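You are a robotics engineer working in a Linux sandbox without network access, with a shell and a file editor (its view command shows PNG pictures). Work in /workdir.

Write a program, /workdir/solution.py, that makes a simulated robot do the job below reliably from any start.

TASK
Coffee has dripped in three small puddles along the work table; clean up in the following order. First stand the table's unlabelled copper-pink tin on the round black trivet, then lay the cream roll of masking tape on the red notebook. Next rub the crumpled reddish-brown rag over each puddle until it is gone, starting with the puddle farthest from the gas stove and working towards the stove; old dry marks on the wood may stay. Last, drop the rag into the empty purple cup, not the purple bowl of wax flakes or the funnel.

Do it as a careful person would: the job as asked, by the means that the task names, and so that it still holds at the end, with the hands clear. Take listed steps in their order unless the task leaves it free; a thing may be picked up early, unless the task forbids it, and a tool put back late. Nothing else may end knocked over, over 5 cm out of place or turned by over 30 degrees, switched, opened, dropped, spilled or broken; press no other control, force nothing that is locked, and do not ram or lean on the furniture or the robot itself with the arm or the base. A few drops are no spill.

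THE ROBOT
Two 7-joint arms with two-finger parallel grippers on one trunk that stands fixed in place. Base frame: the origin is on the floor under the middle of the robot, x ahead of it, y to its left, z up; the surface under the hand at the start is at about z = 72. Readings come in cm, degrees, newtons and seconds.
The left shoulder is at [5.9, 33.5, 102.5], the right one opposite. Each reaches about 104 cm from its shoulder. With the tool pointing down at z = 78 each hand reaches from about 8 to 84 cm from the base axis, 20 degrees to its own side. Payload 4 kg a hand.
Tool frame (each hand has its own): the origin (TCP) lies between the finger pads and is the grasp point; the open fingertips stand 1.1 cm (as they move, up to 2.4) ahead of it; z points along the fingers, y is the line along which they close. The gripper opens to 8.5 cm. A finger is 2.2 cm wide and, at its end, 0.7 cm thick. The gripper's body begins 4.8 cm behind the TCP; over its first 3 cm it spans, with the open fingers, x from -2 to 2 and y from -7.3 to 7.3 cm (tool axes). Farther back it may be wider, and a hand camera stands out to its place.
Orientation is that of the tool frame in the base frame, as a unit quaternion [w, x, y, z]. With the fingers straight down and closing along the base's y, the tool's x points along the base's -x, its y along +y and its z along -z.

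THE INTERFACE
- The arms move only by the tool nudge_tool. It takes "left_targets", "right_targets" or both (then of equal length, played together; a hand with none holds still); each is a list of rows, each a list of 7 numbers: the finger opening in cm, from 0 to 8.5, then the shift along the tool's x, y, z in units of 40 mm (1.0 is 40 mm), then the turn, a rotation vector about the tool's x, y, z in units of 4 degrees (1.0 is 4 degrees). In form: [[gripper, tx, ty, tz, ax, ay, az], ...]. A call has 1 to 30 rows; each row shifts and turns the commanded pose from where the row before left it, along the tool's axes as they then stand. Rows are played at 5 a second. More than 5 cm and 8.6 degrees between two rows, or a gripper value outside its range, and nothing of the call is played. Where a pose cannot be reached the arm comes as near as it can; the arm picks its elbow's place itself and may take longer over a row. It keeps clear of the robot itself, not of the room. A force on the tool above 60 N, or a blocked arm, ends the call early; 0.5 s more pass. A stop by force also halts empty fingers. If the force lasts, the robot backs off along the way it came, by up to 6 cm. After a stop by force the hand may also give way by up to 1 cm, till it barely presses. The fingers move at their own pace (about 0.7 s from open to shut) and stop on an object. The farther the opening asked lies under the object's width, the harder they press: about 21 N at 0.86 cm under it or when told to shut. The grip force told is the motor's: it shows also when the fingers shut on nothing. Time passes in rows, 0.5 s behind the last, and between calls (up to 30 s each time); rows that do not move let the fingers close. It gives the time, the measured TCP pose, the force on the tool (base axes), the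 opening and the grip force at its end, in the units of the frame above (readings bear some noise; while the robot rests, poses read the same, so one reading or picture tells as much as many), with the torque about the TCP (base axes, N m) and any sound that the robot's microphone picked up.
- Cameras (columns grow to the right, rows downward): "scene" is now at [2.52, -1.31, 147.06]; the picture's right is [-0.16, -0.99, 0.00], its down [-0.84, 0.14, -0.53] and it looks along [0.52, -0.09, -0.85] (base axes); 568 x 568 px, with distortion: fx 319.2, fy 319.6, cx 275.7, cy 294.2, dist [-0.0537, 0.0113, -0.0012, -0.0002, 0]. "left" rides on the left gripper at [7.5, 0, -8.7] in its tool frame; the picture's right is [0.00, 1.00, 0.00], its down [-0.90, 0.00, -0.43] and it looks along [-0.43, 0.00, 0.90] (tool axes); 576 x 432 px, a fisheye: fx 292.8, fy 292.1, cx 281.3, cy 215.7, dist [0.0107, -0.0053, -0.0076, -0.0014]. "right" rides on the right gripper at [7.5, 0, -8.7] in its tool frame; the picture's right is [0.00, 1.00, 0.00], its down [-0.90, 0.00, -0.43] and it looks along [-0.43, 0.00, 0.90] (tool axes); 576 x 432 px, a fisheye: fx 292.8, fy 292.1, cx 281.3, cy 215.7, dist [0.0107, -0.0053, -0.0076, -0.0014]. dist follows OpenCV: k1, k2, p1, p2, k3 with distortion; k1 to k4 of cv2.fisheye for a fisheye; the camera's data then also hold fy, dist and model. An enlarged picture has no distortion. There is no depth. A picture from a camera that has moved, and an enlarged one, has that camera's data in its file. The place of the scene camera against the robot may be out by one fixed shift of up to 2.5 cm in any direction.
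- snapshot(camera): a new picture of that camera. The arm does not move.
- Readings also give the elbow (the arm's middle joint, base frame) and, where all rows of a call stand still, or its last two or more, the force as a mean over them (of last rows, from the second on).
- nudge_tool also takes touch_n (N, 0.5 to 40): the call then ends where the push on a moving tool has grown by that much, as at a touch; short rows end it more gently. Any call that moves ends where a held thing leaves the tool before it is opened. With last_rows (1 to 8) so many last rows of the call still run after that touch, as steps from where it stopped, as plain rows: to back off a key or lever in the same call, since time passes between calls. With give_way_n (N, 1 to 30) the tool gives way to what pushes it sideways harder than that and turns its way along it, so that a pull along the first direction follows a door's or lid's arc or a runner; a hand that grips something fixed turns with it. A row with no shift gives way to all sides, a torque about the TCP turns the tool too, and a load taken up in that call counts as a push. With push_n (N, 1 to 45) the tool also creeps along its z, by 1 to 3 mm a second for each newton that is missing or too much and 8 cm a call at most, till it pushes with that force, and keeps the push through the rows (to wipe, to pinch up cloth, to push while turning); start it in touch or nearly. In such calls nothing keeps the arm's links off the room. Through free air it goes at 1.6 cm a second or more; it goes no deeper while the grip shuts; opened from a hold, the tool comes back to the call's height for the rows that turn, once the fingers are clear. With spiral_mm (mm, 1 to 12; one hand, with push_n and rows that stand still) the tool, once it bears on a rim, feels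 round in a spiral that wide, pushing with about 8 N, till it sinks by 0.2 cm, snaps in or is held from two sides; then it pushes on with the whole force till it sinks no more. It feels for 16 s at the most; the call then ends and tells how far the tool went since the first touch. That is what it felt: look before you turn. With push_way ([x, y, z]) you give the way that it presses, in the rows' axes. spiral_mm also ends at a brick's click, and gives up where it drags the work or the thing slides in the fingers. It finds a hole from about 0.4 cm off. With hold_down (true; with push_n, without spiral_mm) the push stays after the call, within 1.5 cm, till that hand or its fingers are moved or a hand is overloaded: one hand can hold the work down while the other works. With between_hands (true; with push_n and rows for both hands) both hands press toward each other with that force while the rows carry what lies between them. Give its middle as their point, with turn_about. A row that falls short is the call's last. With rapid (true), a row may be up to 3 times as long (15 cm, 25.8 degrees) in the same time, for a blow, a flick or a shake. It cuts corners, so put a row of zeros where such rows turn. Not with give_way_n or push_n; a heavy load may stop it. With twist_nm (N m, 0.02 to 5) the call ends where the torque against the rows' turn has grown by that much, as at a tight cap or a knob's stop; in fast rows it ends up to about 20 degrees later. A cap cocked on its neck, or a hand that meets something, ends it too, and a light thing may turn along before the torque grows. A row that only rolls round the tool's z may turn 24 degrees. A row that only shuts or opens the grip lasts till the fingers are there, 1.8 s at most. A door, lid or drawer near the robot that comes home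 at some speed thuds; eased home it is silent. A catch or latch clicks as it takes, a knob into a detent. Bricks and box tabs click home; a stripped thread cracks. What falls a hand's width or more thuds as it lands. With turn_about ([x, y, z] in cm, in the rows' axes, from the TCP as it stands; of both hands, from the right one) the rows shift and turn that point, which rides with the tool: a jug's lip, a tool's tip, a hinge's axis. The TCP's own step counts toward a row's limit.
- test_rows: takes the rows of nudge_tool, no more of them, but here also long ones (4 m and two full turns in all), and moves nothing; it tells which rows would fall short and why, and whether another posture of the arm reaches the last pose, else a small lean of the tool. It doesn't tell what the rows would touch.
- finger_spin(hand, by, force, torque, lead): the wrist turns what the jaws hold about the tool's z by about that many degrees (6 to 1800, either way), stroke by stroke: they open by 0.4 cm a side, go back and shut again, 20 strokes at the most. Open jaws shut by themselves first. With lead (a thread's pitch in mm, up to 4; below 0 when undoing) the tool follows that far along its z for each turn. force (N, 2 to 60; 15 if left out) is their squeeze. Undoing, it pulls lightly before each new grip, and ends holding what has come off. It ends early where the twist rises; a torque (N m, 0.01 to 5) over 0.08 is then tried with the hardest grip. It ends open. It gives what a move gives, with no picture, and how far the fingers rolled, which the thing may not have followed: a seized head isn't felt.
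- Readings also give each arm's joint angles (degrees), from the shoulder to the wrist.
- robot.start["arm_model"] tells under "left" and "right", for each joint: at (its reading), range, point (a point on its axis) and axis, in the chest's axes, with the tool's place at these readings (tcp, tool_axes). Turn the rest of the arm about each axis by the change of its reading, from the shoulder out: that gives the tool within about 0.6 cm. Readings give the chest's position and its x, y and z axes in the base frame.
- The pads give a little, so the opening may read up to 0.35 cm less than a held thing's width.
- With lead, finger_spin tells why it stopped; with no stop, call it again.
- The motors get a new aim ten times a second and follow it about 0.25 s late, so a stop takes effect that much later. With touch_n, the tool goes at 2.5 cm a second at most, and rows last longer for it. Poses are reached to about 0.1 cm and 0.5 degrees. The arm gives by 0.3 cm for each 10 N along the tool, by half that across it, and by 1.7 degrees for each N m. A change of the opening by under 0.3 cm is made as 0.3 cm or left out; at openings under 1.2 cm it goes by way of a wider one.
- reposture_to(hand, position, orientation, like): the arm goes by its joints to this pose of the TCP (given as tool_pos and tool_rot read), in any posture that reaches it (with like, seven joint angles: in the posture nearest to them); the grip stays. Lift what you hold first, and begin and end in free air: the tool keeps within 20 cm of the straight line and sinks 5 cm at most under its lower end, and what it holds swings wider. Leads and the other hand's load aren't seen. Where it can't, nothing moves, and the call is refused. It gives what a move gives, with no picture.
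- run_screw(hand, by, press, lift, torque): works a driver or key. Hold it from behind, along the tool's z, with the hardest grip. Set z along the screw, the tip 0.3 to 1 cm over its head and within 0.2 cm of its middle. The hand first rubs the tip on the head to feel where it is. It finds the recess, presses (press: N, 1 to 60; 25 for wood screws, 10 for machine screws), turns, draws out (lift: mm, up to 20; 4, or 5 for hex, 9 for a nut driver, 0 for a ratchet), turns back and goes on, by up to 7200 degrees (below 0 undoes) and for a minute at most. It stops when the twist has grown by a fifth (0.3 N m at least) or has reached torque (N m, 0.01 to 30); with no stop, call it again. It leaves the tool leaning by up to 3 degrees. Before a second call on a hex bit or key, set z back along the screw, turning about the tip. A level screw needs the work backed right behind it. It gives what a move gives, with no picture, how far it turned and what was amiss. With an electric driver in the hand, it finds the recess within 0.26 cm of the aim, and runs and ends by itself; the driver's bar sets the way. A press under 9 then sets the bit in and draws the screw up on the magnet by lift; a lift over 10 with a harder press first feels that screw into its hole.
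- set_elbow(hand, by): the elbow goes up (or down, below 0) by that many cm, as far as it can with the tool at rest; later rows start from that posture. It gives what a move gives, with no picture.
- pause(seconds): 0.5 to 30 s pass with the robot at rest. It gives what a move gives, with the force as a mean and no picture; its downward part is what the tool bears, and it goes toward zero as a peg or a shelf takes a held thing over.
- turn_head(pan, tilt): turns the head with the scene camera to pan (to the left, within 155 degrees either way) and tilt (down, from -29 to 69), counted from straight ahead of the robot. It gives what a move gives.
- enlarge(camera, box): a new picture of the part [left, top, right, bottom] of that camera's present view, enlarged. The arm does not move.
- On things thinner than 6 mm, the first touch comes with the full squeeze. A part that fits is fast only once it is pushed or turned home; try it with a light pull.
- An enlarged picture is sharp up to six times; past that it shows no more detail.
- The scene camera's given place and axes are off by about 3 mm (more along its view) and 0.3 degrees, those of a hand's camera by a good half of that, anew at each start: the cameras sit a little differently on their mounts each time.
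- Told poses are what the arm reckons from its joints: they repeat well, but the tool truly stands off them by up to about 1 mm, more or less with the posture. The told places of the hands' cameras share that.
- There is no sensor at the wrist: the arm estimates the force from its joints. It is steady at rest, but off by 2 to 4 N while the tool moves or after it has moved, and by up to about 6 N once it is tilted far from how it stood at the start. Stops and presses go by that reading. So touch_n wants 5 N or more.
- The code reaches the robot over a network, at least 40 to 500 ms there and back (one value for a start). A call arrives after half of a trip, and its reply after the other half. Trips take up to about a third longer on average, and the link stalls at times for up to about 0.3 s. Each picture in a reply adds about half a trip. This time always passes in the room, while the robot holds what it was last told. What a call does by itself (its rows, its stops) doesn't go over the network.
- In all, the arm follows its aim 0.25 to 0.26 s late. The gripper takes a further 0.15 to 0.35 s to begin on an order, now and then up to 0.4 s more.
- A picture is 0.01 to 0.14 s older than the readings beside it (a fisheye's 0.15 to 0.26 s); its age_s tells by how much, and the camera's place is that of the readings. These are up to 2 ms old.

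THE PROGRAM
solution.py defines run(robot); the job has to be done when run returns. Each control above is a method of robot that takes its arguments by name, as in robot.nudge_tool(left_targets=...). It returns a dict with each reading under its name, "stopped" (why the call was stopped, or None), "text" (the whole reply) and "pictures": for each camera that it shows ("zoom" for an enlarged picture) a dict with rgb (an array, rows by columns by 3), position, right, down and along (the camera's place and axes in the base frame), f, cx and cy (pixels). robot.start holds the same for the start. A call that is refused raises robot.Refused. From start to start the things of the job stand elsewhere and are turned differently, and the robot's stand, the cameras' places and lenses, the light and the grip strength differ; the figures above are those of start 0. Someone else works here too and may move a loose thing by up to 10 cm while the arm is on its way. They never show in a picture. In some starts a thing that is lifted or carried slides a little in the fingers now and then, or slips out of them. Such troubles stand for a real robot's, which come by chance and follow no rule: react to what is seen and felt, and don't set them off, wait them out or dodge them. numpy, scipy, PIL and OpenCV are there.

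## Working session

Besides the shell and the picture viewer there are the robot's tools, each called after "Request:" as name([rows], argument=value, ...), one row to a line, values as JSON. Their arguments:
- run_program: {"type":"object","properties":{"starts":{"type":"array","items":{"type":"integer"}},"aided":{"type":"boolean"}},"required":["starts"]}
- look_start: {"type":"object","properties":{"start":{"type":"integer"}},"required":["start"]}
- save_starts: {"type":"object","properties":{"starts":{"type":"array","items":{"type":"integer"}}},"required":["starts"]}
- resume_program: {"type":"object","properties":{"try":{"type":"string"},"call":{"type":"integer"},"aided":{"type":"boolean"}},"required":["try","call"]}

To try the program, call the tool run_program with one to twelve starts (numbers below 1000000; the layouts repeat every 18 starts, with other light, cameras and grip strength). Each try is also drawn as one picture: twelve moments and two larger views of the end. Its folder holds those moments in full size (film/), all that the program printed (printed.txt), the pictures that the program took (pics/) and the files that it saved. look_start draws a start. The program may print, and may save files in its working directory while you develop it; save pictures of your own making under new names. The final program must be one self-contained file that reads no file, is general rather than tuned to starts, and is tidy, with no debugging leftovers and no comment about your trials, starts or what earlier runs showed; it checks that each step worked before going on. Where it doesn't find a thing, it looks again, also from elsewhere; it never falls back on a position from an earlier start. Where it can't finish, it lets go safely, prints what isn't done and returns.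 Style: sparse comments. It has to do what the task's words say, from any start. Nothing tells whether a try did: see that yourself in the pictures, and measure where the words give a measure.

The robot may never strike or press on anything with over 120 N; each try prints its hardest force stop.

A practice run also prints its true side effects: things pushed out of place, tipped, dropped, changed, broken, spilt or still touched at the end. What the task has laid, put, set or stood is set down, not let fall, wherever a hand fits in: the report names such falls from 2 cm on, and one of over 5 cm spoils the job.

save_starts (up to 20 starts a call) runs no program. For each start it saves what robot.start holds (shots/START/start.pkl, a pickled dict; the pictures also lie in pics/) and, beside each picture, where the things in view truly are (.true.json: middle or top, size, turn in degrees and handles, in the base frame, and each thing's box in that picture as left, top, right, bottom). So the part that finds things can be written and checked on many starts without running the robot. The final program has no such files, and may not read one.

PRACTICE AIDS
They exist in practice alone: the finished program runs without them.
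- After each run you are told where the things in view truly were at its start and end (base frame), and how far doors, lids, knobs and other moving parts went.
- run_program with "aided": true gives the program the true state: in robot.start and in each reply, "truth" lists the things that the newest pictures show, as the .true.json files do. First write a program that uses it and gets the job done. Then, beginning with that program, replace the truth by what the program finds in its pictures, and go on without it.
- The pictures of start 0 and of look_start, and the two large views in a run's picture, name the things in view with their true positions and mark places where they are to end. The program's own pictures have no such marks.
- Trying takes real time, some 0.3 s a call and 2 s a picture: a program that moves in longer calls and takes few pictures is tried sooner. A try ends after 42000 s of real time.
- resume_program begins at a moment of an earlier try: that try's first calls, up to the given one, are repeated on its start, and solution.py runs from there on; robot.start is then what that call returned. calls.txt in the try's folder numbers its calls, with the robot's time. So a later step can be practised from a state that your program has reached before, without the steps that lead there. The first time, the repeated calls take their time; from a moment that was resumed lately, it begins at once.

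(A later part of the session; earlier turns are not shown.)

```bash
cd /workdir; cat dev/p2_job.py; cat dev/p3_debug.py
```

```text
class Slipped(Exception):
    """The thing is no longer in the fingers."""


class Stuck(Exception):
    """The job cannot be carried on."""


def pointing_down(yaw, lean):
    return Rotation.from_euler("ZY", [yaw, 180 - lean], degrees=True)


def distance_to_segment(point, a, b):
    along = np.clip(np.dot(point - a, b - a) / max(np.dot(b - a, b - a), 1e-9), 0, 1)
    return gap(point, a + along * (b - a))


class Arm:
    """One arm. Its fingers point down and, unless a lean is set, lean as far as reach asks."""

    def __init__(self, robot, side, readings):
        self.robot, self.side, self.readings = robot, side, readings
        self.opening, self.yaw, self.lean = OPEN, 0.0, None
        self.held_width = None
        model = robot.start["arm_model"][side]
        shoulder, elbow, wrist = (np.array(model["point"][joint]) for joint in (1, 3, 5))
        upper, fore = gap(shoulder, elbow), gap(elbow, wrist)
        self.shoulder = readings["chest position"] + shoulder @ np.array(readings["chest axes"])
        self.hand_length = gap(wrist, model["tcp"])
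        self.reach = gap(upper * heading(0), -fore * heading(model["range"][3][1])), upper + fore

    @property
    def position(self):
        return np.array(self.readings[self.side + "_tool_pos"], float)

    @property
    def xy(self):
        return self.position[:2]

    @property
    def z(self):
        return self.position[2]

    @property
    def width(self):
        return self.readings[self.side + "_gripper_width"]

    def look(self):
        return View(self.robot.snapshot(camera=self.side)["pictures"][self.side])

    def lean_for(self, points, margin):
        """The smallest lean that leaves the wrist this margin of reach at all the points."""
        def room(lean):
            wrists = np.array(points) - pointing_down(self.yaw, lean).apply([0, 0, self.hand_length])
            spans = np.linalg.norm(wrists - self.shoulder, axis=1)
            return min(margin, spans.min() - self.reach[0], self.reach[1] - spans.max())
        return max(sorted(range(-20, 27, 2), key=abs), key=room)

    def _play(self, rows, **options):
        for first in range(0, len(rows), 30):
            reply = self.robot.nudge_tool(**{self.side + "_targets": rows[first:first + 30]}, **options)
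            self.readings.update(reply)
            stopped = reply["stopped"] or ""
            if self.held_width is not None and ("left the tool" in stopped or self.width < self.held_width - 0.45):
                raise Slipped
            if stopped:
                return False
        return True

    def follow(self, points, step=4.0, **options):
        """Goes through the points, turning to self.yaw on the way; False if it was stopped."""
        w, x, y, z = self.readings[self.side + "_tool_rot"]
        place, frame, rows = self.position, Rotation.from_quat([x, y, z, w]), []
        for point in np.array(points, float):
            lean = self.lean_for([point], 2.5) if self.lean is None else self.lean
            turn = (frame.inv() * pointing_down(self.yaw, lean)).as_rotvec(degrees=True)
            count = int(max(1, np.ceil(gap(point, place) / step), np.ceil(np.linalg.norm(turn) / 8)))
            for _ in range(count):
                shift = frame.inv().apply(point - place) / count
                rows.append([float(v) for v in (self.opening, *shift / 4, *turn / count / 4)])
                frame = frame * Rotation.from_rotvec(turn / count, degrees=True)
            place = point
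        return self._play(rows, **options)

    def go(self, xy, z, step=4.0):
        goal = [*xy, z]
        if self.follow([goal], step) and gap(self.position, goal) > 0.4:
            self.follow([goal], step)
        return gap(self.position, goal) < 1.0

    def travel(self, xy, z, yaw=0):
        """Rises first and sinks last."""
        if min(z, HOVER + 4) > self.z + 1:
            self.follow([[*self.xy, min(z, HOVER + 4)]])
        self.yaw = yaw
        if self.z > z + 1 and gap(xy, self.xy) > 6:
            self.follow([[*xy, min(self.z, z + 5)]])
        self.go(xy, z)

    def feel_down(self, xy, lowest, expected):
        """Sinks till it touches; a touch above the expected height has to be felt twice."""
        for _ in range(5):
            before = self.z
            if self.follow([[*xy, lowest]], 0.4, touch_n=6) or self.z < expected or self.z > before - 0.2:
                break
        return self.z

    def set_jaws(self, opening):
        self.opening, self.held_width = opening, None
        self._play([[opening, 0, 0, 0, 0, 0, 0]] * 2)

    def grip(self, opening, least, most):
        self.set_jaws(opening)
        if not least <= self.width <= most:
            raise Slipped
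        self.held_width = self.width

    def let_go(self, opening):
        self.set_jaws(opening)
        self.go(self.xy, max(self.z, HOVER), 2.5)
        self.opening, self.lean = OPEN, None


class Job:
    def __init__(self, robot):
        self.robot = robot
        readings = dict(robot.start)
        self.left, self.right = Arm(robot, "left", readings), Arm(robot, "right", readings)
        self.places, self.puddles, self.stove = {}, [], None
        self.wiped = 0

    # Finding things

    def survey(self):
        views = [View(picture) for picture in self.robot.start["pictures"].values()]
        for name, find in FINDERS.items():
            hit = max((find(view, WORK_AREA) for view in views), key=lambda hit: hit.score)
            if hit.score > SURE:
                self.places[name] = hit.xy
        self.note_stove(views)
        self.park(self.left)

    def note_stove(self, views):
        hit = max(map(find_stove, views), key=lambda hit: hit.score)
        if hit.score > SURE:
            self.stove = hit.xy

    def head_view(self, pan, tilt=55):
        self.robot.turn_head(pan=pan, tilt=tilt)
        return View(self.robot.snapshot(camera="scene")["pictures"]["scene"])

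    def base_of(self, name, xy):
        """The height of what a thing at this place rests on."""
        if name == "tin" and gap(xy, self.places.get("trivet", np.inf)) < TRIVET_RADIUS - 1:
            return TABLE + TRIVET_HEIGHT
        if name in ("tape", "rag") and gap(xy, self.places.get("notebook", np.inf)) < BOOK_LENGTH / 2:
            return TABLE + BOOK_HEIGHT
        return TABLE

    def see(self, name, view, least=LIKELY):
        """Looks for a thing near its last place and notes where it is."""
        if name not in self.places:
            return False
        area, base = around(self.places[name], 24 if name in ("trivet", "notebook") else 19), self.base_of(name, self.places[name])
        hit = FINDERS[name](view, area, base)
        if self.base_of(name, hit.xy) != base:
            hit = FINDERS[name](view, area, self.base_of(name, hit.xy))
        if hit.score > least:
            self.places[name] = hit.xy
        return hit.score > least

    def other_views(self, arm, near):
        yield self.head_view(0 if near is None else float(np.degrees(np.arctan2(near[1], near[0]))))
        if near is not None:
            arm.travel(near, HOVER + 10)
            yield arm.look()
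        side = 1 if arm is self.left else -1
        for x, y in ((40, 30), (40, 0), (58, 0), (58, 35), (35, 55)):
            arm.travel((x, side * y), HIGH, 0)
            yield arm.look()
            yield self.head_view(-20 * side if y else 20 * side)

    def search(self, arm, name):
        for number, view in enumerate(self.other_views(arm, self.places.get(name))):
            if self.see(name, view):
                return
            if number > 0 or name not in self.places:
                hit = FINDERS[name](view, WORK_AREA)
                if hit.score > SURE:
                    self.places[name] = hit.xy
                    return
        raise Stuck(f"the {name} was not found")

    def locate(self, arm, name, approach):
        """Approaches a thing till it is seen where it was thought to be; gives that view."""
        for _ in range(6):
            if name not in self.places:
                self.search(arm, name)
            thought = self.places[name]
            approach(thought)
            view = arm.look()
            if not self.see(name, view):
                self.search(arm, name)
            elif gap(self.places[name], thought) < 2.0:
                return view
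        raise Stuck(f"the {name} could not be pinned down")

    def hover(self, arm, name, z=HOVER):
        return self.locate(arm, name, lambda xy: arm.travel(xy, z, 0))

    # Keeping clear

    def park(self, arm):
        arm.opening = OPEN
        arm.travel((42, 38 if arm is self.left else -42), HIGH, 0)

    def clear_yaw(self, xy, margin=0.0):
        """A yaw at which the gripper's wide side stays off the cup."""
        def room(yaw):
            half = GRIPPER_HALF_SPAN * heading(yaw + 90)
            return distance_to_segment(self.places["cup"], xy - half, xy + half) - CUP_RADIUS - 2.5 - margin
        if "cup" not in self.places:
            return 0
        return max((0, 20, -20, 45, 70, 90, 120), key=lambda yaw: min(room(yaw), 1.0))

    def route(self, start, goal, radius, avoid):
        """A way with at most one bend that passes clear of the (place, radius, weight) things."""
        def cost(bend):
            legs = (start, bend), (bend, goal)
            return sum(gap(*leg) for leg in legs) + sum(
                weight * max(0.0, size + radius - min(distance_to_segment(xy, *leg) for leg in legs))
                for xy, size, weight in avoid)
        low, high = np.minimum(start, goal) - 3, np.maximum(start, goal) + 3
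        bends = [np.array([x, y]) for x in np.linspace(low[0], high[0], 9) for y in np.linspace(low[1], high[1], 9)]
        return [min([(start + goal) / 2] + bends, key=cost), goal]

    def obstacles(self, but):
        things = [(self.places[name], size, weight) for name, size, weight in
                  (("cup", CUP_RADIUS + 3, 50), ("rag", RAG_RADIUS, 4), ("tape", TAPE_RADIUS, 4))
                  if name in self.places and name != but]
        return things

    def carry(self, arm, name, offset, z, xy):
        """Takes the held thing, which is offset from the tool, over a place."""
        if abs(arm.z - z) > 0.5:
            arm.go(arm.xy, z, 1.5)
        way = self.route(arm.xy + offset, xy, TAPE_RADIUS, self.obstacles(name))
        try:
            arm.follow([[*(point - offset), z] for point in way], CARRY_STEP)
        finally:
            self.places[name] = arm.xy + offset

    # The steps

    def repeat(self, arm, name, done, attempt, opening):
        for _ in range(TRIES):
            if done():
                return
            try:
                attempt()
            except Slipped:
                print(f"The {name} is not in the fingers; looking for it again.")
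            arm.let_go(opening)
        if not done():
            raise Stuck(f"the {name} would not stay in its place")

    def tin_stands(self):
        view = self.hover(self.right, "tin", HOVER + 2)
        self.see("trivet", view, SURE)
        return gap(self.places["tin"], self.places.get("trivet", np.inf)) < 3.5

    def move_tin(self):
        arm, xy = self.right, self.places["tin"]
        base = self.base_of("tin", xy)
        arm.lean = arm.lean_for([[*place, TABLE + 6] for place in (xy, self.places.get("trivet", xy))], 6)
        arm.go(xy, base + TIN_HEIGHT + 2.5, 2.5)
        if arm.feel_down(xy, base + TIN_GRIP, base + TIN_GRIP + 0.4) > base + TIN_GRIP + 0.4:
            return
        arm.grip(2 * TIN_RADIUS - 1.1, 2 * TIN_RADIUS - 0.4, 2 * TIN_RADIUS + 0.4)
        resting = arm.z - base + TABLE + TRIVET_HEIGHT
        self.locate(arm, "trivet", lambda xy: self.carry(arm, "tin", np.zeros(2), resting + 1.5, xy))
        arm.go(self.places["trivet"], arm.z, 1.5)
        arm.feel_down(self.places["trivet"], resting - 1.0, resting + 0.3)
        self.places["tin"] = arm.xy

    def tape_lies(self):
        view = self.hover(self.left, "tape")
        self.see("cup", view, SURE)
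        self.see("notebook", view, SURE)
        return gap(self.places["tape"], self.places.get("notebook", np.inf)) < 3.5

    def move_tape(self):
        arm, middle = self.left, self.places["tape"]
        base = self.base_of("tape", middle)
        yaw = self.clear_yaw(middle, TAPE_RADIUS)
        offset = -(TAPE_RADIUS - TAPE_WALL / 2) * heading(yaw + 90)
        wall = middle - offset
        arm.opening, arm.yaw = 3.5, yaw
        arm.lean = arm.lean_for([[*(place - offset), TABLE + 10] for place in (middle, self.places.get("notebook", middle))], 6)
        arm.travel(wall, base + 9, yaw)
        arm.go(wall, base + TAPE_HEIGHT + FINGERTIP + 0.7, 2.0)
        if arm.feel_down(wall, base + 1.2, base + FINGERTIP + 0.4) > base + FINGERTIP + 0.9:
            return
        arm.go(wall, arm.z + 0.4)
        arm.grip(0, 0.3, 1.2)
        resting = arm.z - base + TABLE + BOOK_HEIGHT
        self.locate(arm, "notebook", lambda xy: self.carry(arm, "tape", offset, resting + 2.0, xy))
        arm.go(self.places["notebook"] - offset, arm.z, 1.5)
        arm.feel_down(self.places["notebook"] - offset, resting - 1.0, resting + 0.3)
        self.places["tape"] = arm.xy + offset

    def note_puddles(self, view):
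        for hit in find_puddles(view, WORK_AREA):
            covered = any(gap(hit.xy, self.places[name]) < size for name, size in
                          (("trivet", TRIVET_RADIUS + 2), ("cup", CUP_RADIUS + 1), ("rag", 3)) if name in self.places)
            if not covered and all(gap(hit.xy, other.xy) > 5 for other in self.puddles):
                self.puddles.append(hit)

    def order_puddles(self):
        arm = self.left
        arm.travel((44, 8), HIGH, 0)
        view = arm.look()
        for name in ("rag", "cup"):
            self.see(name, view, SURE)
        self.note_puddles(view)
        views = self.other_views(arm, None)
        while len(self.puddles) < PUDDLES:
            view = next(views, None)
            if view is None:
                break
            self.note_puddles(view)
        for pan in (30, -30, 0, 60, -60):
            if self.stove is None:
                arm.travel((40, 0 if pan > 0 else 35), HIGH, 0)
                self.note_stove([self.head_view(pan, 45), arm.look()])
        if self.stove is None:
            raise Stuck("the stove was not found")
        best = sorted(self.puddles, key=lambda hit: -hit.score)[:PUDDLES]
        self.puddles = sorted(best, key=lambda hit: -gap(hit.xy, self.stove))

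    def take_rag(self):
        arm = self.left
        view = self.hover(arm, "rag")
        self.see("cup", view, SURE)
        xy = self.places["rag"]
        base = self.base_of("rag", xy)
        arm.opening = 5.0
        arm.travel(xy, HOVER - 2, self.clear_yaw(xy))
        arm.go(xy, base + 5.0, 2.0)
        if arm.feel_down(xy, base + 1.2, base + FINGERTIP + 0.4) > base + FINGERTIP + 1.2:
            raise Slipped
        arm.go(xy, arm.z + 0.7)
        arm.grip(0, -1.0, 2.5)
        arm.go(xy, RAG_CARRY, 2.0)
        self.rag_view()

    def rag_view(self):
        view = self.left.look()
        if view.hide_held_rag() < 800:
            raise Slipped
        return view

    def carry_rag(self, xy, z=RAG_CARRY, yaw=None):
        arm = self.left
        if arm.z < z - 0.5:
            arm.go(arm.xy, z, 2.5)
        arm.yaw = arm.yaw if yaw is None else yaw
        later = [(hit.xy, hit.size, 5) for hit in self.puddles[self.wiped + 1:]]
        arm.follow([[*point, z] for point in self.route(arm.xy, xy, RAG_RADIUS, later)], 3.0)

    def drops_left(self, puddle):
        for ahead, z in ((6.5, RAG_CARRY + 1), (9, RAG_CARRY + 6), (4, RAG_CARRY + 10)):
            self.carry_rag(puddle.xy + ahead * heading(self.left.yaw), z)
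            view = self.rag_view()
            self.see("cup", view, SURE)
            drops = find_drops(view, puddle.xy, puddle.size + 2.0)
            if drops is not None:
                return drops
        raise Stuck("a puddle's place cannot be seen")

    def rub(self, xy, radius):
        arm = self.left
        self.carry_rag(xy, yaw=self.clear_yaw(xy, radius))
        arm.go(xy, TABLE + FINGERTIP + 2.0, 2.5)
        z = arm.feel_down(xy, TABLE + 1.2, TABLE + FINGERTIP + 0.8)
        if z < TABLE + FINGERTIP + 1.5:
            turns = np.linspace(0, 720, 27)[1:]
            reach = radius * np.minimum(1, np.minimum(turns, 750 - turns) / 110)
            arm.follow([[*(xy + r * heading(turn)), z] for r, turn in zip(reach, turns)], 1.5, push_n=RUB_FORCE)
        arm.go(arm.xy, RAG_CARRY, 2.5)

    def wipe(self, puddle):
        xy = puddle.xy
        for passes in range(1, 7):
            self.rub(xy, float(np.clip(puddle.size - 0.7, 1.5, 3.0)))
            drops = self.drops_left(puddle)
            if not drops and passes > 1:
                return
            xy = max(drops, key=lambda hit: hit.size).xy if drops else puddle.xy
            if drops and passes == 3:
                self.lay_rag_down(puddle.xy)
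                self.take_rag()
        raise Stuck("a puddle would not come off")

    def lay_rag_down(self, xy):
        self.carry_rag(xy)
        self.left.go(xy, TABLE + FINGERTIP + 1.5, 2.0)
        self.places["rag"] = xy
        self.left.let_go(5.0)

    def with_rag(self, action):
        """Does something with the rag in hand, fetching it again whenever it is lost."""
        arm = self.left
        for _ in range(TRIES):
            try:
                if arm.held_width is None:
                    self.take_rag()
                return action()
            except Slipped:
                print("The rag is not in the fingers; looking for it again.")
                self.places["rag"] = arm.xy
                arm.let_go(5.0)
        raise Stuck("the rag would not stay in the fingers")

    def drop_rag(self):
        arm = self.left
        self.locate(arm, "cup", lambda xy: self.carry_rag(xy + 5 * heading(arm.yaw), RAG_CARRY + 3))
        self.locate(arm, "cup", lambda xy: self.carry_rag(xy, RAG_CARRY + 1))
        self.rag_view()
        xy = self.places["cup"]
        arm.go(xy, TABLE + CUP_HEIGHT + FINGERTIP + 2.0, 1.5)
        arm.feel_down(xy, TABLE + FINGERTIP + 2.0, TABLE + FINGERTIP + 2.5)
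        self.places["rag"] = xy
        arm.let_go(3.5)

    def rag_in_cup(self):
        view = self.hover(self.left, "cup", HOVER + 6)
        xy = self.places["cup"]
        plan = Plan(view, TABLE + CUP_HEIGHT, around(xy, 12), 0.2)
        radius = np.hypot(plan.x - xy[0], plan.y - xy[1])
        cloth = plan.grown(plan.grown(plan.brown(), -0.2), 0.2)
        inside = sum(plan.area(blob & (radius < CUP_RADIUS)) for blob in plan.blobs(cloth, 1))
        over = sum(plan.area(blob & (radius > CUP_RADIUS)) for blob in plan.blobs(cloth, 1)
                   if (blob & (radius < CUP_RADIUS - 0.7)).any())
        return inside > 3 and over < 0.15 * inside

    def stand_tin(self):
        self.repeat(self.right, "tin", self.tin_stands, self.move_tin, OPEN)
        self.park(self.right)

    def lay_tape(self):
        self.repeat(self.left, "tape", self.tape_lies, self.move_tape, 3.0)

    def wipe_puddles(self):
        self.order_puddles()
        for puddle in self.puddles:
            self.with_rag(lambda: self.wipe(puddle))
            self.wiped += 1
        if self.wiped < PUDDLES:
            print(f"Not done: only {self.wiped} puddles were found and wiped.")

    def stow_rag(self):
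        for _ in range(3):
            self.with_rag(self.drop_rag)
            if self.rag_in_cup():
                return
        raise Stuck("the rag does not lie in the cup")

    def stand_back(self):
        for arm in (self.left, self.right):
            try:
                if arm.held_width is not None:
                    arm.feel_down(arm.xy, TABLE + FINGERTIP, TABLE + FINGERTIP + 0.5)
            except Slipped:
                pass
            if arm.opening < OPEN:
                arm.let_go(min(arm.width + 3, OPEN))
            self.park(arm)


def run(robot):
    job = Job(robot)
    steps = [("tin on the trivet", job.stand_tin), ("tape on the notebook", job.lay_tape),
             ("puddles wiped", job.wipe_puddles), ("rag in the cup", job.stow_rag)]
    try:
        job.survey()
        while steps:
            steps[0][1]()
            print("Done:", steps.pop(0)[0])
    except (Stuck, robot.Refused) as reason:
        print(f"Stopped, as {reason}. Not done:", ", ".join(name for name, _ in steps))
    job.stand_back()


# ---- development logger (not part of the final program) ----
import json as _json
_run = run
_NAMES = {"tin": "empty tin", "trivet": "trivet", "tape": "masking tape roll", "notebook": "notebook", "rag": "rag", "cup": "plastic cup"}
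class _Spy:
    def __init__(s, r):
        s._r, s.start, s.Refused, s.n = r, r.start, r.Refused, 0
        s.truth = r.start.get("truth"); s.last = r.start; s.log = open("log.jsonl", "w"); s.det = open("detail.txt", "w")
    def __getattr__(s, name):
        f = getattr(s._r, name)
        def call(**kw):
            rep = f(**kw); s.n += 1
            if rep.get("truth"): s.truth = rep["truth"]
            if "time" in rep: s.last = rep
            if rep.get("pictures"):
                s.log.write(_json.dumps(dict(n=s.n, cam=list(rep["pictures"]), truth=rep.get("truth"), read={k: v for k, v in s.last.items() if k.endswith(("_pos", "_rot", "_width")) or k == "time"})) + "\n"); s.log.flush()
            if name == "nudge_tool":
                h = "left" if "left_targets" in kw else "right"
                o = {k: v for k, v in kw.items() if "targets" not in k}
                st = (rep["stopped"] or "")
                st = "touch" if "as much as was asked" in st else st[:110]
                extra = [l for l in rep["text"].split("\n") if not l.startswith(("time", "left_", "right_", "chest", "head", "stopped", "left joints", "right joints"))]
                line = f"#{s.n} t={rep['time']:.1f} {h[0]} {rep[h+'_tool_pos']} F{rep[h+'_wrist_force']} w={rep[h+'_gripper_width']} g={rep[h+'_grasp_force']} {o or ''} {st} {extra or ''}"
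                s.say(line, bool(extra) or st not in ("", "touch"))
            return rep
        return call
    def say(s, line, loud=False):
        s.det.write(line + "\n"); s.det.flush()
        if loud: print(line)
def run(robot):
    spy = _Spy(robot)
    def wrap(name, f):
        def g(view, area, base=TABLE):
            h = f(view, area, base); e = ""
            c = [t.get("centre", t.get("top")) for t in spy.truth or [] if t["name"] == _NAMES[name]]
            if c:
                t = min(c, key=lambda p: gap(p[:2], h.xy)); e = f"true {t} err {gap(t[:2], h.xy):.2f}"
            spy.say(f"   #{spy.n} see {name} {np.round(h.xy, 1)} score {h.score:.2f} {e}")
            return h
        return g
    for k in FINDERS: FINDERS[k] = wrap(k, FINDERS[k])
    def trace(obj, name, fmt):
        f = obj[name] if isinstance(obj, dict) else getattr(obj, name)
        def g(*a, **k):
            r = f(*a, **k); spy.say(f"   #{spy.n} {name} {fmt(r)}"); return r
        if isinstance(obj, dict): obj[name] = g
        else: setattr(obj, name, g)
    hits = lambda r: None if r is None else [(np.round(h.xy, 1).tolist(), round(h.score, 2), round(h.size, 2)) for h in (r if isinstance(r, list) else [r])]
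    for n in ("find_puddles", "find_drops", "find_stove"): trace(globals(), n, hits)
    trace(View, "hide_held_rag", str)
    _run(spy)
```

View /workdir/runs/010_start14/film.png

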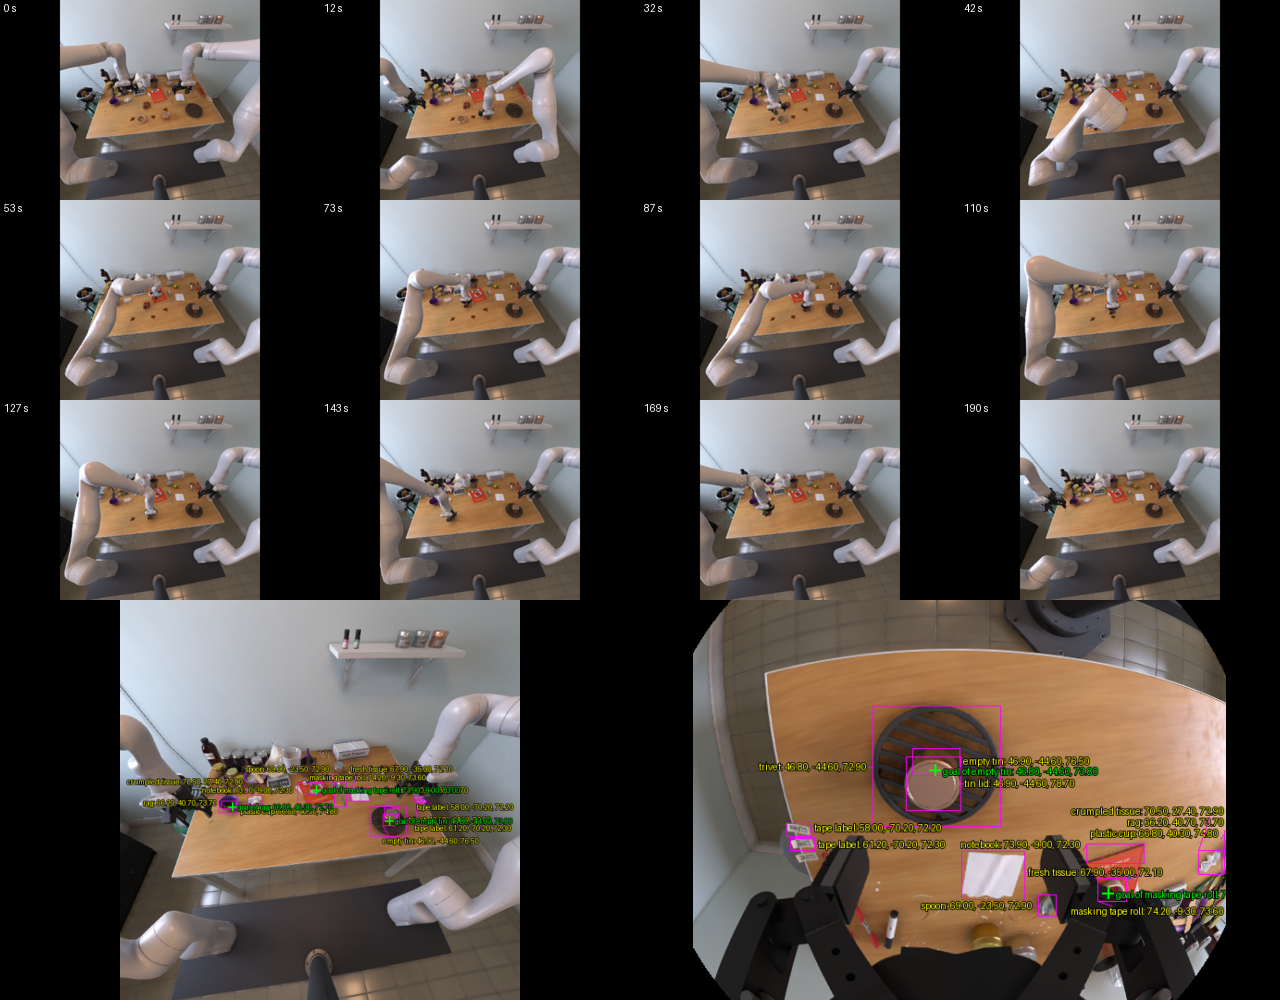

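```bash
cd /workdir; for s in 14 11 5 13; do echo == $s; cat runs/010_start$s/printed.txt | head -20; grep -E "see |find_|hide" runs/010_start$s/detail.txt | cut -c1-170 | tail -n +19; done
```

```text
== 14
Done: tin on the trivet
Done: tape on the notebook
Done: puddles wiped
Done: rag in the cup
   #0 find_stove [([93.2, 96.4], 1.0, 0.0)]
   #0 find_stove [([120.1, 83.5], 0.0, 0.0)]
   #0 find_stove [([95.9, 111.7], 0.03, 0.0)]
   #4 see tin [ 42.9 -13. ] score 0.93 true [43.0, -13.0, 74.7] err 0.10
   #4 see trivet [ 47.2 -43.1] score 0.51 true [46.8, -44.6, 73.8] err 1.57
   #10 see trivet [ 46.8 -44.6] score 0.63 true [46.8, -44.6, 73.8] err 0.00
   #17 see tin [ 46.8 -44.6] score 0.97 true [46.9, -44.6, 76.5] err 0.10
   #17 see trivet [ 46.8 -44.6] score 0.80 true [46.8, -44.6, 73.8] err 0.00
   #22 see tape [43.2 10.9] score 0.86 true [43.3, 11.2, 72.9] err 0.28
   #22 see cup [62.9 41. ] score 0.02 true [66.8, 40.3, 74.8] err 3.99
   #22 see notebook [67.2 -7.8] score 0.38 true [73.8, -9.0, 72.3] err 6.67
   #30 see notebook [73.4 -9.4] score 0.67 true [73.8, -9.0, 72.3] err 0.57
   #36 see tape [74.2 -9.5] score 0.72 true [74.2, -9.3, 73.6] err 0.24
   #36 see cup [80.6 27.4] score 0.02 true [66.8, 40.3, 74.8] err 18.88
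   #36 see notebook [74.1 -9.4] score 0.67 true [73.9, -9.0, 72.3] err 0.44
   #39 see rag [59.9  4.3] score 1.00 true [60.0, 5.1, 72.8] err 0.81
   #39 see cup [66.5 39.6] score 0.87 true [66.8, 40.3, 74.8] err 0.76
   #39 find_puddles [([45.0, -1.3], 1.0, 2.41), ([44.9, 19.8], 0.98, 2.86), ([51.8, -15.4], 1.0, 2.58)]
   #42 see rag [60.   4.5] score 1.00 true [60.0, 5.1, 72.8] err 0.64
   #42 see cup [67.4 30.4] score 0.21 true [66.8, 40.3, 74.8] err 9.93
   #49 hide_held_rag 15003
   #57 hide_held_rag 11899
   #57 see cup [80.7 28. ] score 0.15 true [66.8, 40.3, 74.8] err 18.50
   #57 find_drops []
   #66 hide_held_rag 11553
   #66 see cup [80.5 27.5] score 0.05 true [66.8, 40.3, 74.8] err 18.75
   #66 find_drops []
   #74 hide_held_rag 11459
   #74 see cup [66.3 32.1] score 0.31 true [66.8, 40.3, 74.8] err 8.17
   #74 find_drops [([45.0, 1.2], 1.0, 0.19)]
   #82 hide_held_rag 11437
   #82 see cup [66.1 31.6] score 0.30 true [66.8, 40.3, 74.8] err 8.77
   #82 find_drops []
   #90 hide_held_rag 8796
   #90 see cup [66.8 40. ] score 0.82 true [66.8, 40.3, 74.8] err 0.30
   #90 find_drops []
   #98 hide_held_rag 8867
   #98 see cup [66.7 39.8] score 0.81 true [66.8, 40.3, 74.8] err 0.51
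   #98 find_drops []
   #101 see cup [66.8 40. ] score 0.92 true [66.8, 40.3, 74.8] err 0.30
   #103 see cup [66.6 39.9] score 0.83 true [66.8, 40.3, 74.8] err 0.45
   #104 hide_held_rag 8573
   #111 see cup [66.7 39.9] score 0.93 true [66.8, 40.3, 74.8] err 0.41
== 11
Done: tin on the trivet
Done: tape on the notebook
Done: puddles wiped
Done: rag in the cup
   #0 find_stove [([85.2, 99.9], 1.0, 0.0)]
   #0 find_stove [([98.5, 80.0], 0.0, 0.0)]
   #0 find_stove [([77.1, 114.9], 0.07, 0.0)]
   #4 see tin [ 33.  -13.1] score 0.96 true [33.0, -13.0, 74.7] err 0.10
   #6 see tin [ 32.9 -13.1] score 0.94 true [33.0, -13.0, 74.7] err 0.14
   #6 see trivet [ 27.9 -39.4] score 0.96 true [28.2, -39.5, 73.8] err 0.34
   #12 see trivet [ 28.2 -39.7] score 0.68 true [28.2, -39.5, 73.8] err 0.15
   #19 see tin [ 28.2 -39.7] score 0.94 true [28.4, -39.6, 76.5] err 0.17
   #19 see trivet [ 28.2 -39.7] score 0.73 true [28.2, -39.5, 73.8] err 0.15
   #24 see tape [32.9 10.1] score 0.85 true [33.0, 10.0, 72.9] err 0.16
   #24 see cup [47.8 43.4] score 0.03 true [53.8, 38.3, 74.8] err 7.89
   #24 see notebook [56.8 -6.6] score 0.29 true [63.8, -9.0, 72.3] err 7.46
   #32 see notebook [63.5 -9. ] score 0.75 true [63.8, -9.0, 72.3] err 0.30
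   #38 see tape [63.8 -8.8] score 0.79 true [63.9, -8.9, 73.6] err 0.13
   #38 see cup [36.  20.2] score -0.00 true [53.8, 38.3, 74.8] err 25.34
   #38 see notebook [64. -9.] score 0.79 true [63.9, -9.0, 72.3] err 0.10
   #41 see rag [50.   4.7] score 1.00 true [50.0, 5.1, 72.8] err 0.38
   #41 see cup [53.8 37.9] score 0.94 true [53.8, 38.3, 74.8] err 0.40
   #41 find_puddles [([35.0, -0.9], 1.0, 2.43), ([34.9, 20.0], 1.0, 2.87), ([41.8, -15.1], 1.0, 2.62)]
   #44 see rag [50.2  4.8] score 1.00 true [50.0, 5.1, 72.8] err 0.33
   #44 see cup [53.2 33. ] score 0.28 true [53.8, 38.3, 74.8] err 5.33
   #51 hide_held_rag 14223
   #59 hide_held_rag 13904
   #59 see cup [64.6 23. ] score 0.05 true [53.8, 38.3, 74.8] err 18.70
   #59 find_drops []
   #67 hide_held_rag 14279
   #67 see cup [64.6 23.5] score 0.06 true [53.8, 38.3, 74.8] err 18.34
   #67 find_drops []
   #75 hide_held_rag 12395
   #75 see cup [52.2 34.9] score 0.45 true [53.8, 38.3, 74.8] err 3.73
   #75 find_drops []
   #83 hide_held_rag 12459
   #83 see cup [52.2 34.8] score 0.40 true [53.8, 38.3, 74.8] err 3.81
   #83 find_drops []
   #91 hide_held_rag 11644
   #91 see cup [53.7 38.1] score 0.88 true [53.8, 38.3, 74.8] err 0.22
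   #91 find_drops [([33.0, 23.7], 1.0, 0.95)]
   #99 hide_held_rag 11664
   #99 see cup [53.8 38.1] score 0.88 true [53.8, 38.3, 74.8] err 0.20
   #99 find_drops []
   #102 see cup [53.8 38.3] score 0.94 true [53.8, 38.3, 74.8] err 0.00
   #104 see cup [53.7 38.2] score 0.80 true [53.8, 38.3, 74.8] err 0.14
   #105 hide_held_rag 12707
   #112 see cup [53.8 38.2] score 0.93 true [53.8, 38.3, 74.8] err 0.10
== 5
Done: tin on the trivet
Done: tape on the notebook
Done: puddles wiped
Done: rag in the cup
   #0 find_stove [([93.1, 110.3], 0.77, 0.0)]
   #0 find_stove [([120.4, 83.0], 0.0, 0.0)]
   #0 find_stove [([76.2, 114.8], 0.0, 0.0)]
   #4 see tin [43.1 -2.8] score 0.93 true [43.0, -3.0, 74.7] err 0.22
   #4 see trivet [ 43.4 -24.8] score 0.96 true [43.3, -25.1, 73.8] err 0.30
   #10 see trivet [ 43.2 -25. ] score 0.69 true [43.3, -25.1, 73.8] err 0.18
   #17 see tin [ 42.9 -24.8] score 0.96 true [43.0, -25.0, 76.5] err 0.23
   #17 see trivet [ 43.2 -25. ] score 0.91 true [43.3, -25.1, 73.8] err 0.18
   #22 see tape [42.7 20. ] score 0.86 true [43.0, 20.0, 72.9] err 0.28
   #22 see cup [57.1 30.9] score 0.43 true [58.5, 30.9, 74.8] err 1.44
   #22 see notebook [64.1  6.3] score 0.23 true [73.8, 1.0, 72.3] err 11.05
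   #30 see notebook [73.5  1. ] score 0.71 true [73.8, 1.0, 72.3] err 0.30
   #36 see tape [73.9  1.1] score 0.76 true [74.0, 1.0, 73.6] err 0.16
   #36 see cup [40.3 13. ] score 0.00 true [58.5, 30.9, 74.8] err 25.48
   #36 see notebook [74.  1.] score 0.74 true [73.9, 1.0, 72.3] err 0.10
   #39 see rag [59.6 14.6] score 1.00 true [60.0, 15.1, 72.8] err 0.64
   #39 see cup [58.  30.4] score 0.95 true [58.5, 30.9, 74.8] err 0.71
   #39 find_puddles [([44.9, 9.1], 1.0, 2.3), ([44.6, 29.9], 1.0, 2.76), ([51.6, -5.0], 1.0, 2.55)]
   #42 see rag [59.8 14.8] score 1.00 true [60.0, 15.1, 72.8] err 0.34
   #42 see cup [58.1 30.5] score 0.94 true [58.5, 30.9, 74.8] err 0.57
   #49 hide_held_rag 12823
   #57 hide_held_rag 10261
   #57 see cup [58.5 25.2] score 0.11 true [58.5, 30.9, 74.8] err 5.75
   #57 find_drops []
   #65 hide_held_rag 9650
   #65 see cup [57.8 25.4] score 0.14 true [58.5, 30.9, 74.8] err 5.59
   #65 find_drops []
   #73 hide_held_rag 7872
   #73 see cup [58.2 30.6] score 0.88 true [58.5, 30.9, 74.8] err 0.42
   #73 find_drops []
   #81 hide_held_rag 7681
   #81 see cup [58.1 30.4] score 0.89 true [58.5, 30.9, 74.8] err 0.64
   #81 find_drops []
   #89 hide_held_rag 5794
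   #89 see cup [55.2 33.7] score 0.11 true [58.5, 30.9, 74.8] err 4.30
   #89 find_drops [([45.3, 32.7], 1.0, 0.19)]
   #97 hide_held_rag 5696
   #97 see cup [57.4 30.6] score 0.15 true [58.5, 30.9, 74.8] err 1.15
   #97 find_drops []
   #100 see cup [58.4 30.9] score 0.91 true [58.5, 30.9, 74.8] err 0.14
   #102 see cup [58.2 30.9] score 0.93 true [58.5, 30.9, 74.8] err 0.33
   #103 hide_held_rag 5908
   #110 see cup [58.2 30.9] score 0.93 true [58.5, 30.9, 74.8] err 0.33
== 13
Done: tin on the trivet
Done: tape on the notebook
Done: puddles wiped
Done: rag in the cup
   #0 find_stove [([84.2, 101.9], 1.0, 0.0)]
   #0 find_stove [([93.8, 81.6], 0.0, 0.0)]
   #0 find_stove [([70.8, 105.5], 0.41, 0.0)]
   #5 see tin [33.1 -7.9] score 0.93 true [33.0, -8.0, 74.7] err 0.09
   #5 see trivet [ 32.1 -31.1] score 0.99 true [32.1, -31.0, 73.8] err 0.10
   #11 see trivet [ 32.1 -31.1] score 0.73 true [32.1, -31.0, 73.8] err 0.10
   #18 see tin [ 31.9 -31.1] score 0.97 true [32.0, -31.1, 76.5] err 0.12
   #18 see trivet [ 32.  -31.1] score 0.89 true [32.1, -31.0, 73.8] err 0.18
   #23 see tape [33.5 16.9] score 0.81 true [33.2, 17.0, 72.9] err 0.29
   #23 see cup [45.6 48.2] score 0.55 true [46.5, 49.5, 74.8] err 1.61
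   #23 see notebook [59.2 -2.2] score 0.47 true [63.8, -4.0, 72.3] err 4.87
   #31 see notebook [64.  -4.5] score 0.77 true [63.8, -4.0, 72.3] err 0.54
   #37 see tape [64.2 -4.7] score 0.86 true [64.0, -4.5, 73.6] err 0.30
   #37 see cup [28.8 31.4] score 0.00 true [46.5, 49.5, 74.8] err 25.27
   #37 see notebook [64.2 -4.2] score 0.79 true [63.8, -4.0, 72.3] err 0.51
   #40 see rag [50.2  9.6] score 1.00 true [50.0, 10.1, 72.8] err 0.55
   #40 see cup [46.6 49.2] score 0.88 true [46.5, 49.5, 74.8] err 0.32
   #40 find_puddles [([35.1, 4.0], 1.0, 2.47), ([35.0, 25.0], 0.92, 2.87), ([42.1, -10.2], 1.0, 2.61)]
   #43 see rag [50.3  9.6] score 1.00 true [50.0, 10.1, 72.8] err 0.60
   #43 see cup [28.8 31.4] score 0.00 true [46.5, 49.5, 74.8] err 25.27
   #50 hide_held_rag 12801
   #58 hide_held_rag 9038
   #58 see cup [28.8 31.4] score 0.00 true [46.5, 49.5, 74.8] err 25.27
   #58 find_drops []
   #66 hide_held_rag 9965
   #66 see cup [28.8 31.4] score 0.00 true [46.5, 49.5, 74.8] err 25.27
   #66 find_drops []
   #74 hide_held_rag 7928
   #74 see cup [28.8 31.4] score 0.00 true [46.5, 49.5, 74.8] err 25.27
   #74 find_drops []
   #82 hide_held_rag 8553
   #82 see cup [28.8 31.4] score 0.00 true [46.5, 49.5, 74.8] err 25.27
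   #82 find_drops []
   #90 hide_held_rag 7949
   #90 see cup [46.8 49.3] score 0.86 true [46.5, 49.5, 74.8] err 0.36
   #90 find_drops []
   #98 hide_held_rag 7984
   #98 see cup [46.8 49.4] score 0.87 true [46.5, 49.5, 74.8] err 0.32
   #98 find_drops []
   #101 see cup [46.7 49.2] score 0.93 true [46.5, 49.5, 74.8] err 0.36
   #103 see cup [46.6 49.3] score 0.94 true [46.5, 49.5, 74.8] err 0.27
   #104 hide_held_rag 7711
   #111 see cup [46.7 49.2] score 0.92 true [46.5, 49.5, 74.8] err 0.36
```

Request:
run_program(starts=[18,19,20,21,22,24,25,26,27,30,33,34], aided=true)

```text
start 18: the program ran to its end; ended at 196 s after 118 calls; force stops 0; side effects: none; picture: runs/011_start18/film.png
truly, at the start (base frame, cm): empty tin middle [38.0, -3.0, 74.7], turned -90.0 degrees; trivet top [33.6, -41.2, 73.8], turned -164.0 degrees; masking tape roll middle [38.0, 20.0, 72.9], turned -90.0 degrees; notebook middle [68.8, 1.0, 72.3], turned -75.0 degrees; rag middle [55.0, 15.1, 72.8], its own corners [[50.5, 18.7, 72.5], [51.6, 11.7, 72.0], [59.0, 11.6, 72.5], [59.0, 18.4, 72.6]], 62% lying open; plastic cup middle [53.6, 30.9, 74.8], turned 169.0 degrees; crumpled tissue middle [65.5, 37.4, 72.9], its own corners [[62.8, 41.0, 72.6], [63.4, 34.7, 72.0], [68.2, 34.4, 72.0], [67.6, 39.9, 72.1]], 61% lying open; tin lid middle [38.0, -3.0, 76.9], turned -90.0 degrees; lighter middle [74.4, 41.8, 72.6], turned -60.0 degrees; scale power button middle [75.7, 21.7, 74.4], slid to -0.0 (shut 0.0, open 0.1); scale tare button middle [76.0, 20.0, 74.4], slid to -0.0 (shut 0.0, open 0.1); scale light button middle [76.2, 18.3, 74.4], slid to -0.0 (shut 0.0, open 0.1); wooden stick middle [83.4, 30.3, 76.5], turned -108.0 degrees; tin lid middle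 [75.4, 49.6, 72.6], turned -90.0 degrees; fresh tissue middle [62.9, -25.0, 72.1], its own corners [[58.1, -19.5, 72.1], [57.0, -29.4, 72.0], [67.3, -30.5, 72.0], [68.2, -20.5, 72.0]], 100% lying open; wooden stick middle [83.6, 37.8, 76.5], turned -148.0 degrees
truly, at the end (base frame, cm): empty tin middle [33.7, -41.3, 76.5], turned -90.0 degrees; trivet top [33.6, -41.2, 73.8], turned -164.0 degrees; masking tape roll middle [68.2, 0.5, 73.6], turned -89.0 degrees; notebook middle [68.9, 1.0, 72.3], turned -76.0 degrees; rag middle [53.4, 30.9, 73.7], its own corners [[52.2, 33.8, 75.6], [51.7, 28.1, 74.3], [56.5, 28.6, 74.4], [55.4, 32.8, 73.5]], 30% lying open; plastic cup middle [53.6, 30.9, 74.8], turned 169.0 degrees; tin lid middle [33.7, -41.3, 78.7], turned -90.0 degrees; trivet middle [33.6, -41.2, 72.9], turned -164.0 degrees; strip of masking tape middle [43.0, 21.9, 72.0], turned 111.0 degrees; tape label middle [53.0, -60.2, 72.2], turned -99.0 degrees; crumpled tissue middle [65.5, 37.4, 72.9], its own corners [[62.8, 41.0, 72.6], [63.4, 34.7, 72.0], [68.2, 34.4, 72.0], [67.6, 39.9, 72.1]], 61% lying open; tape label middle [56.2, -60.2, 72.3], turned -86.0 degrees; tape label middle [59.4, -60.2, 72.2], turned -79.0 degrees; fresh tissue middle [62.9, -25.0, 72.1], its own corners [[58.1, -19.5, 72.1], [57.0, -29.4, 72.0], [67.3, -30.5, 72.0], [68.2, -20.5, 72.0]], 100% lying open; tongs middle [71.5, -52.5, 73.5], turned 4.0 degrees; lighter middle [74.4, 41.8, 72.6], turned -60.0 degrees
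truly, parts that move: scale power button slides from 0 (shut) to 1 (open) mm: -0 at the start, -0 to -0 on the way, -0 at the end; scale tare button slides from 0 (shut) to 1 (open) mm: -0 at the start, -0 to -0 on the way, -0 at the end; scale light button slides from 0 (shut) to 1 (open) mm: -0 at the start, -0 to -0 on the way, -0 at the end; notebook cover turns from 0 (shut) to 178 (open) degrees: -0 at the start, -0 to -0 on the way, -0 at the end; lighter button slides from 0 (shut) to 4 (open) mm: -0 at the start, -0 to -0 on the way, -0 at the end
Done: tin on the trivet
Done: tape on the notebook
Done: puddles wiped
Done: rag in the cup

start 19: the program ran to its end; ended at 230 s after 151 calls; force stops 0; side effects: none; picture: runs/011_start19/film.png
truly, at the start (base frame, cm): empty tin middle [33.0, -3.0, 74.7], turned -90.0 degrees; trivet top [32.3, -24.5, 73.8], turned -152.0 degrees; masking tape roll middle [33.0, 20.0, 72.9], turned -90.0 degrees; notebook middle [63.8, 1.0, 72.3], turned -76.0 degrees; rag middle [50.0, 15.1, 72.8], its own corners [[45.5, 18.7, 72.5], [46.6, 11.7, 72.0], [54.0, 11.6, 72.5], [54.1, 18.4, 72.6]], 62% lying open; plastic cup middle [48.7, 37.0, 74.8], turned -64.0 degrees; crumpled tissue middle [60.5, 37.4, 72.9], its own corners [[57.8, 41.0, 72.6], [58.4, 34.7, 72.0], [63.2, 34.4, 72.0], [62.6, 39.9, 72.1]], 61% lying open; tin lid middle [33.0, -3.0, 76.9], turned -90.0 degrees; lighter middle [69.4, 41.8, 72.6], turned -60.0 degrees; strip of masking tape middle [36.9, 21.3, 72.9], turned 108.0 degrees; trivet middle [32.3, -24.5, 72.9], turned -152.0 degrees; tin lid middle [70.5, 49.6, 72.6], turned -90.0 degrees; spoon middle [59.0, -13.5, 72.9], turned 6.0 degrees; fresh tissue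 middle [57.9, -25.0, 72.1], its own corners [[53.1, -19.5, 72.1], [52.0, -29.4, 72.0], [62.3, -30.5, 72.0], [63.2, -20.6, 72.0]], 100% lying open; wooden stick middle [78.6, 37.8, 76.5], turned -148.0 degrees; probe thermometer middle [75.1, 58.0, 72.8], turned 22.0 degrees
truly, at the end (base frame, cm): empty tin middle [32.3, -24.5, 76.5], turned -90.0 degrees; trivet top [32.3, -24.5, 73.8], turned -152.0 degrees; masking tape roll middle [63.3, 1.1, 73.6], turned -93.0 degrees; notebook middle [63.9, 1.0, 72.3], turned -76.0 degrees; rag middle [48.3, 36.6, 73.5], its own corners [[46.0, 39.3, 75.4], [47.1, 34.2, 73.1], [51.2, 34.7, 72.8], [51.0, 38.8, 72.9]], 25% lying open; plastic cup middle [48.7, 37.0, 74.8], turned -64.0 degrees; tin lid middle [32.3, -24.5, 78.7], turned -90.0 degrees; crumpled tissue middle [60.5, 37.4, 72.9], its own corners [[57.8, 41.0, 72.6], [58.4, 34.7, 72.0], [63.2, 34.4, 72.0], [62.6, 39.9, 72.1]], 61% lying open; strip of masking tape middle [37.6, 21.5, 72.0], turned 104.0 degrees; trivet middle [32.3, -24.5, 72.9], turned -152.0 degrees; tape label middle [48.0, -60.2, 72.2], turned -99.0 degrees; tape label middle [51.2, -60.2, 72.3], turned -86.0 degrees; tape label middle [54.4, -60.2, 72.2], turned -79.0 degrees; fresh tissue middle [57.9, -25.0, 72.1], its own corners [[53.1, -19.5, 72.1], [52.0, -29.4, 72.0], [62.3, -30.5, 72.0], [63.2, -20.6, 72.0]], 100% lying open; tongs middle [66.5, -52.5, 73.5], turned 4.0 degrees; lighter middle [69.4, 41.8, 72.6], turned -60.0 degrees
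truly, parts that move: notebook cover turns from 0 (shut) to 178 (open) degrees: -0 at the start, -0 to -0 on the way, -0 at the end; scale power button slides from 0 (shut) to 1 (open) mm: -0 at the start, -0 to -0 on the way, -0 at the end; lighter button slides from 0 (shut) to 4 (open) mm: -0 at the start, -0 to -0 on the way, -0 at the end; scale light button slides from 0 (shut) to 1 (open) mm: -0 at the start, -0 to -0 on the way, -0 at the end; scale tare button slides from 0 (shut) to 1 (open) mm: -0 at the start, -0 to -0 on the way, -0 at the end
 degrees)']
#77 t=112.9 l [43.1, -6.62, 81.96] F[0.1, 1.5, -0.4] w=0.2 g=4.5   ['left hand out of reach, approached as far as the arm can: row 3 (row 3: joint 7 at its end (1 is at the shoulder); short by 1.0 cm and 1.0 degrees)']
#78 t=113.8 l [42.94, -6.62, 83.23] F[0.9, 0.9, -0.5] w=0.2 g=4.6   ['left hand out of reach, approached as far as the arm can: row 1 (row 1: joint 7 at its end (1 is at the shoulder); short by 0.8 cm and 0.0 degrees)']
#79 t=115.1 l [42.98, -6.38, 84.57] F[-1.1, 1.7, 0.2] w=0.2 g=4.8   ['left hand out of reach, approached as far as the arm can: row 2 (row 2: joint 6, 7 at its end (1 is at the shoulder); short by 1.4 cm and 1.0 degrees)']
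#95 t=137.7 l [42.95, -6.26, 85.02] F[0.7, 0.6, -1.7] w=0.2 g=42.5   ['left hand out of reach, approached as far as the arm can: row 2 (row 2: joint 7 at its end (1 is at the shoulder); short by 0.6 cm and 0.0 degrees)']
#96 t=138.8 l [42.79, -6.49, 82.75] F[1.8, 1.4, 1.0] w=0.2 g=42.8   ['left hand out of reach, approached as far as the arm can: row 2 (row 2: joint 7 at its end (1 is at the shoulder); short by 2.1 cm and 1.0 degrees)']
#97 t=139.9 l [42.76, -6.57, 80.59] F[0.4, -0.2, 0.0] w=0.2 g=42.6   ['left hand out of reach, approached as far as the arm can: row 2 (row 2: joint 7 at its end (1 is at the shoulder); short by 2.1 cm and 1.0 degrees)']
#98 t=142.4 l [42.68, -6.84, 77.41] F[0.8, 2.2, 0.1] w=0.2 g=42.4 {'touch_n': 6}  ['left hand out of reach, approached as far as the arm can: row 9 (row 9: joint 7 at its end (1 is at the shoulder); short by 0.4 cm and 1.0 degrees)']
#99 t=143.7 l [42.67, -6.61, 82.17] F[0.3, 2.0, -0.5] w=0.2 g=42.6   ['left hand out of reach, approached as far as the arm can: row 3 (row 3: joint 7 at its end (1 is at the shoulder); short by 1.0 cm and 0.0 degrees)']
#100 t=144.7 l [42.4, -6.77, 82.83] F[-0.4, 0.1, 0.4] w=0.2 g=43.1   ['left hand out of reach, approached as far as the arm can: row 1 (row 1: joint 7 at its end (1 is at the shoulder); short by 0.8 cm and 1.0 degrees)']
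#101 t=145.9 l [42.36, -6.52, 84.32] F[-0.1, 2.5, -1.4] w=0.2 g=43.0   ['left hand out of reach, approached as far as the arm can: row 2 (row 2: joint 6, 7 at its end (1 is at the shoulder); short by 1.6 cm and 1.0 degrees)']
#102 t=146.8 l [42.29, -6.6, 84.87] F[1.3, 1.4, -0.9] w=0.2 g=42.2   ['left hand out of reach, approached as far as the arm can: row 1 (row 1: joint 7 at its end (1 is at the shoulder); short by 1.2 cm and 1.0 degrees)']
Done: puddles wiped
Done: rag in the cup

start 20: the program ran to its end; ended at 193 s after 113 calls; force stops 0; side effects: none; picture: runs/011_start20/film.png
truly, at the start (base frame, cm): empty tin middle [38.0, -8.0, 74.7], turned -90.0 degrees; trivet top [44.1, -49.3, 73.8], turned 59.0 degrees; masking tape roll middle [38.0, 16.0, 72.9], turned 147.0 degrees; notebook middle [68.8, -4.0, 72.3], turned -75.0 degrees; rag middle [55.0, 10.1, 72.8], its own corners [[50.5, 13.7, 72.5], [51.6, 6.7, 72.0], [59.0, 6.6, 72.5], [59.0, 13.4, 72.6]], 62% lying open; plastic cup middle [53.7, 22.5, 74.8], turned -45.0 degrees; tin lid middle [38.0, -8.0, 76.9], turned -90.0 degrees; strip of masking tape middle [36.9, 12.0, 72.9], turned -15.0 degrees; spoon middle [64.0, -18.5, 72.9], turned 6.0 degrees; crumpled tissue middle [65.5, 32.4, 72.9], its own corners [[62.8, 36.0, 72.6], [63.4, 29.7, 72.0], [68.2, 29.4, 72.0], [67.6, 34.9, 72.1]], 61% lying open; fresh tissue middle [62.9, -30.0, 72.1], its own corners [[58.1, -24.5, 72.1], [57.0, -34.4, 72.0], [67.3, -35.5, 72.0], [68.2, -25.5, 72.0]], 100% lying open
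truly, at the end (base frame, cm): empty tin middle [44.0, -49.4, 76.5], turned -90.0 degrees; trivet top [44.1, -49.3, 73.8], turned 59.0 degrees; masking tape roll middle [68.8, -4.8, 73.6], turned 150.0 degrees; notebook middle [68.9, -4.0, 72.3], turned -75.0 degrees; rag middle [53.8, 22.5, 73.7], its own corners [[55.5, 24.1, 72.4], [50.2, 23.2, 73.7], [50.6, 21.7, 72.7], [56.8, 21.4, 72.8]], 21% lying open; plastic cup middle [53.7, 22.5, 74.8], turned -45.0 degrees; tin lid middle [44.0, -49.4, 78.7], turned -90.0 degrees; trivet middle [44.1, -49.3, 72.9], turned 59.0 degrees; crumpled tissue middle [65.5, 32.4, 72.9], its own corners [[62.8, 36.0, 72.6], [63.4, 29.7, 72.0], [68.2, 29.4, 72.0], [67.6, 34.9, 72.1]], 61% lying open; fresh tissue middle [62.9, -30.0, 72.1], its own corners [[58.1, -24.5, 72.1], [57.0, -34.4, 72.0], [67.3, -35.5, 72.0], [68.2, -25.5, 72.0]], 100% lying open; tape label middle [53.0, -65.2, 72.2], turned -99.0 degrees; tape label middle [56.2, -65.2, 72.3], turned -86.0 degrees; tape label middle [59.4, -65.2, 72.2], turned -79.0 degrees; tongs middle [71.5, -57.5, 73.5], turned 4.0 degrees; lighter middle [74.4, 36.8, 72.6], turned -60.0 degrees; tin lid middle [75.4, 44.6, 72.6], turned -90.0 degrees
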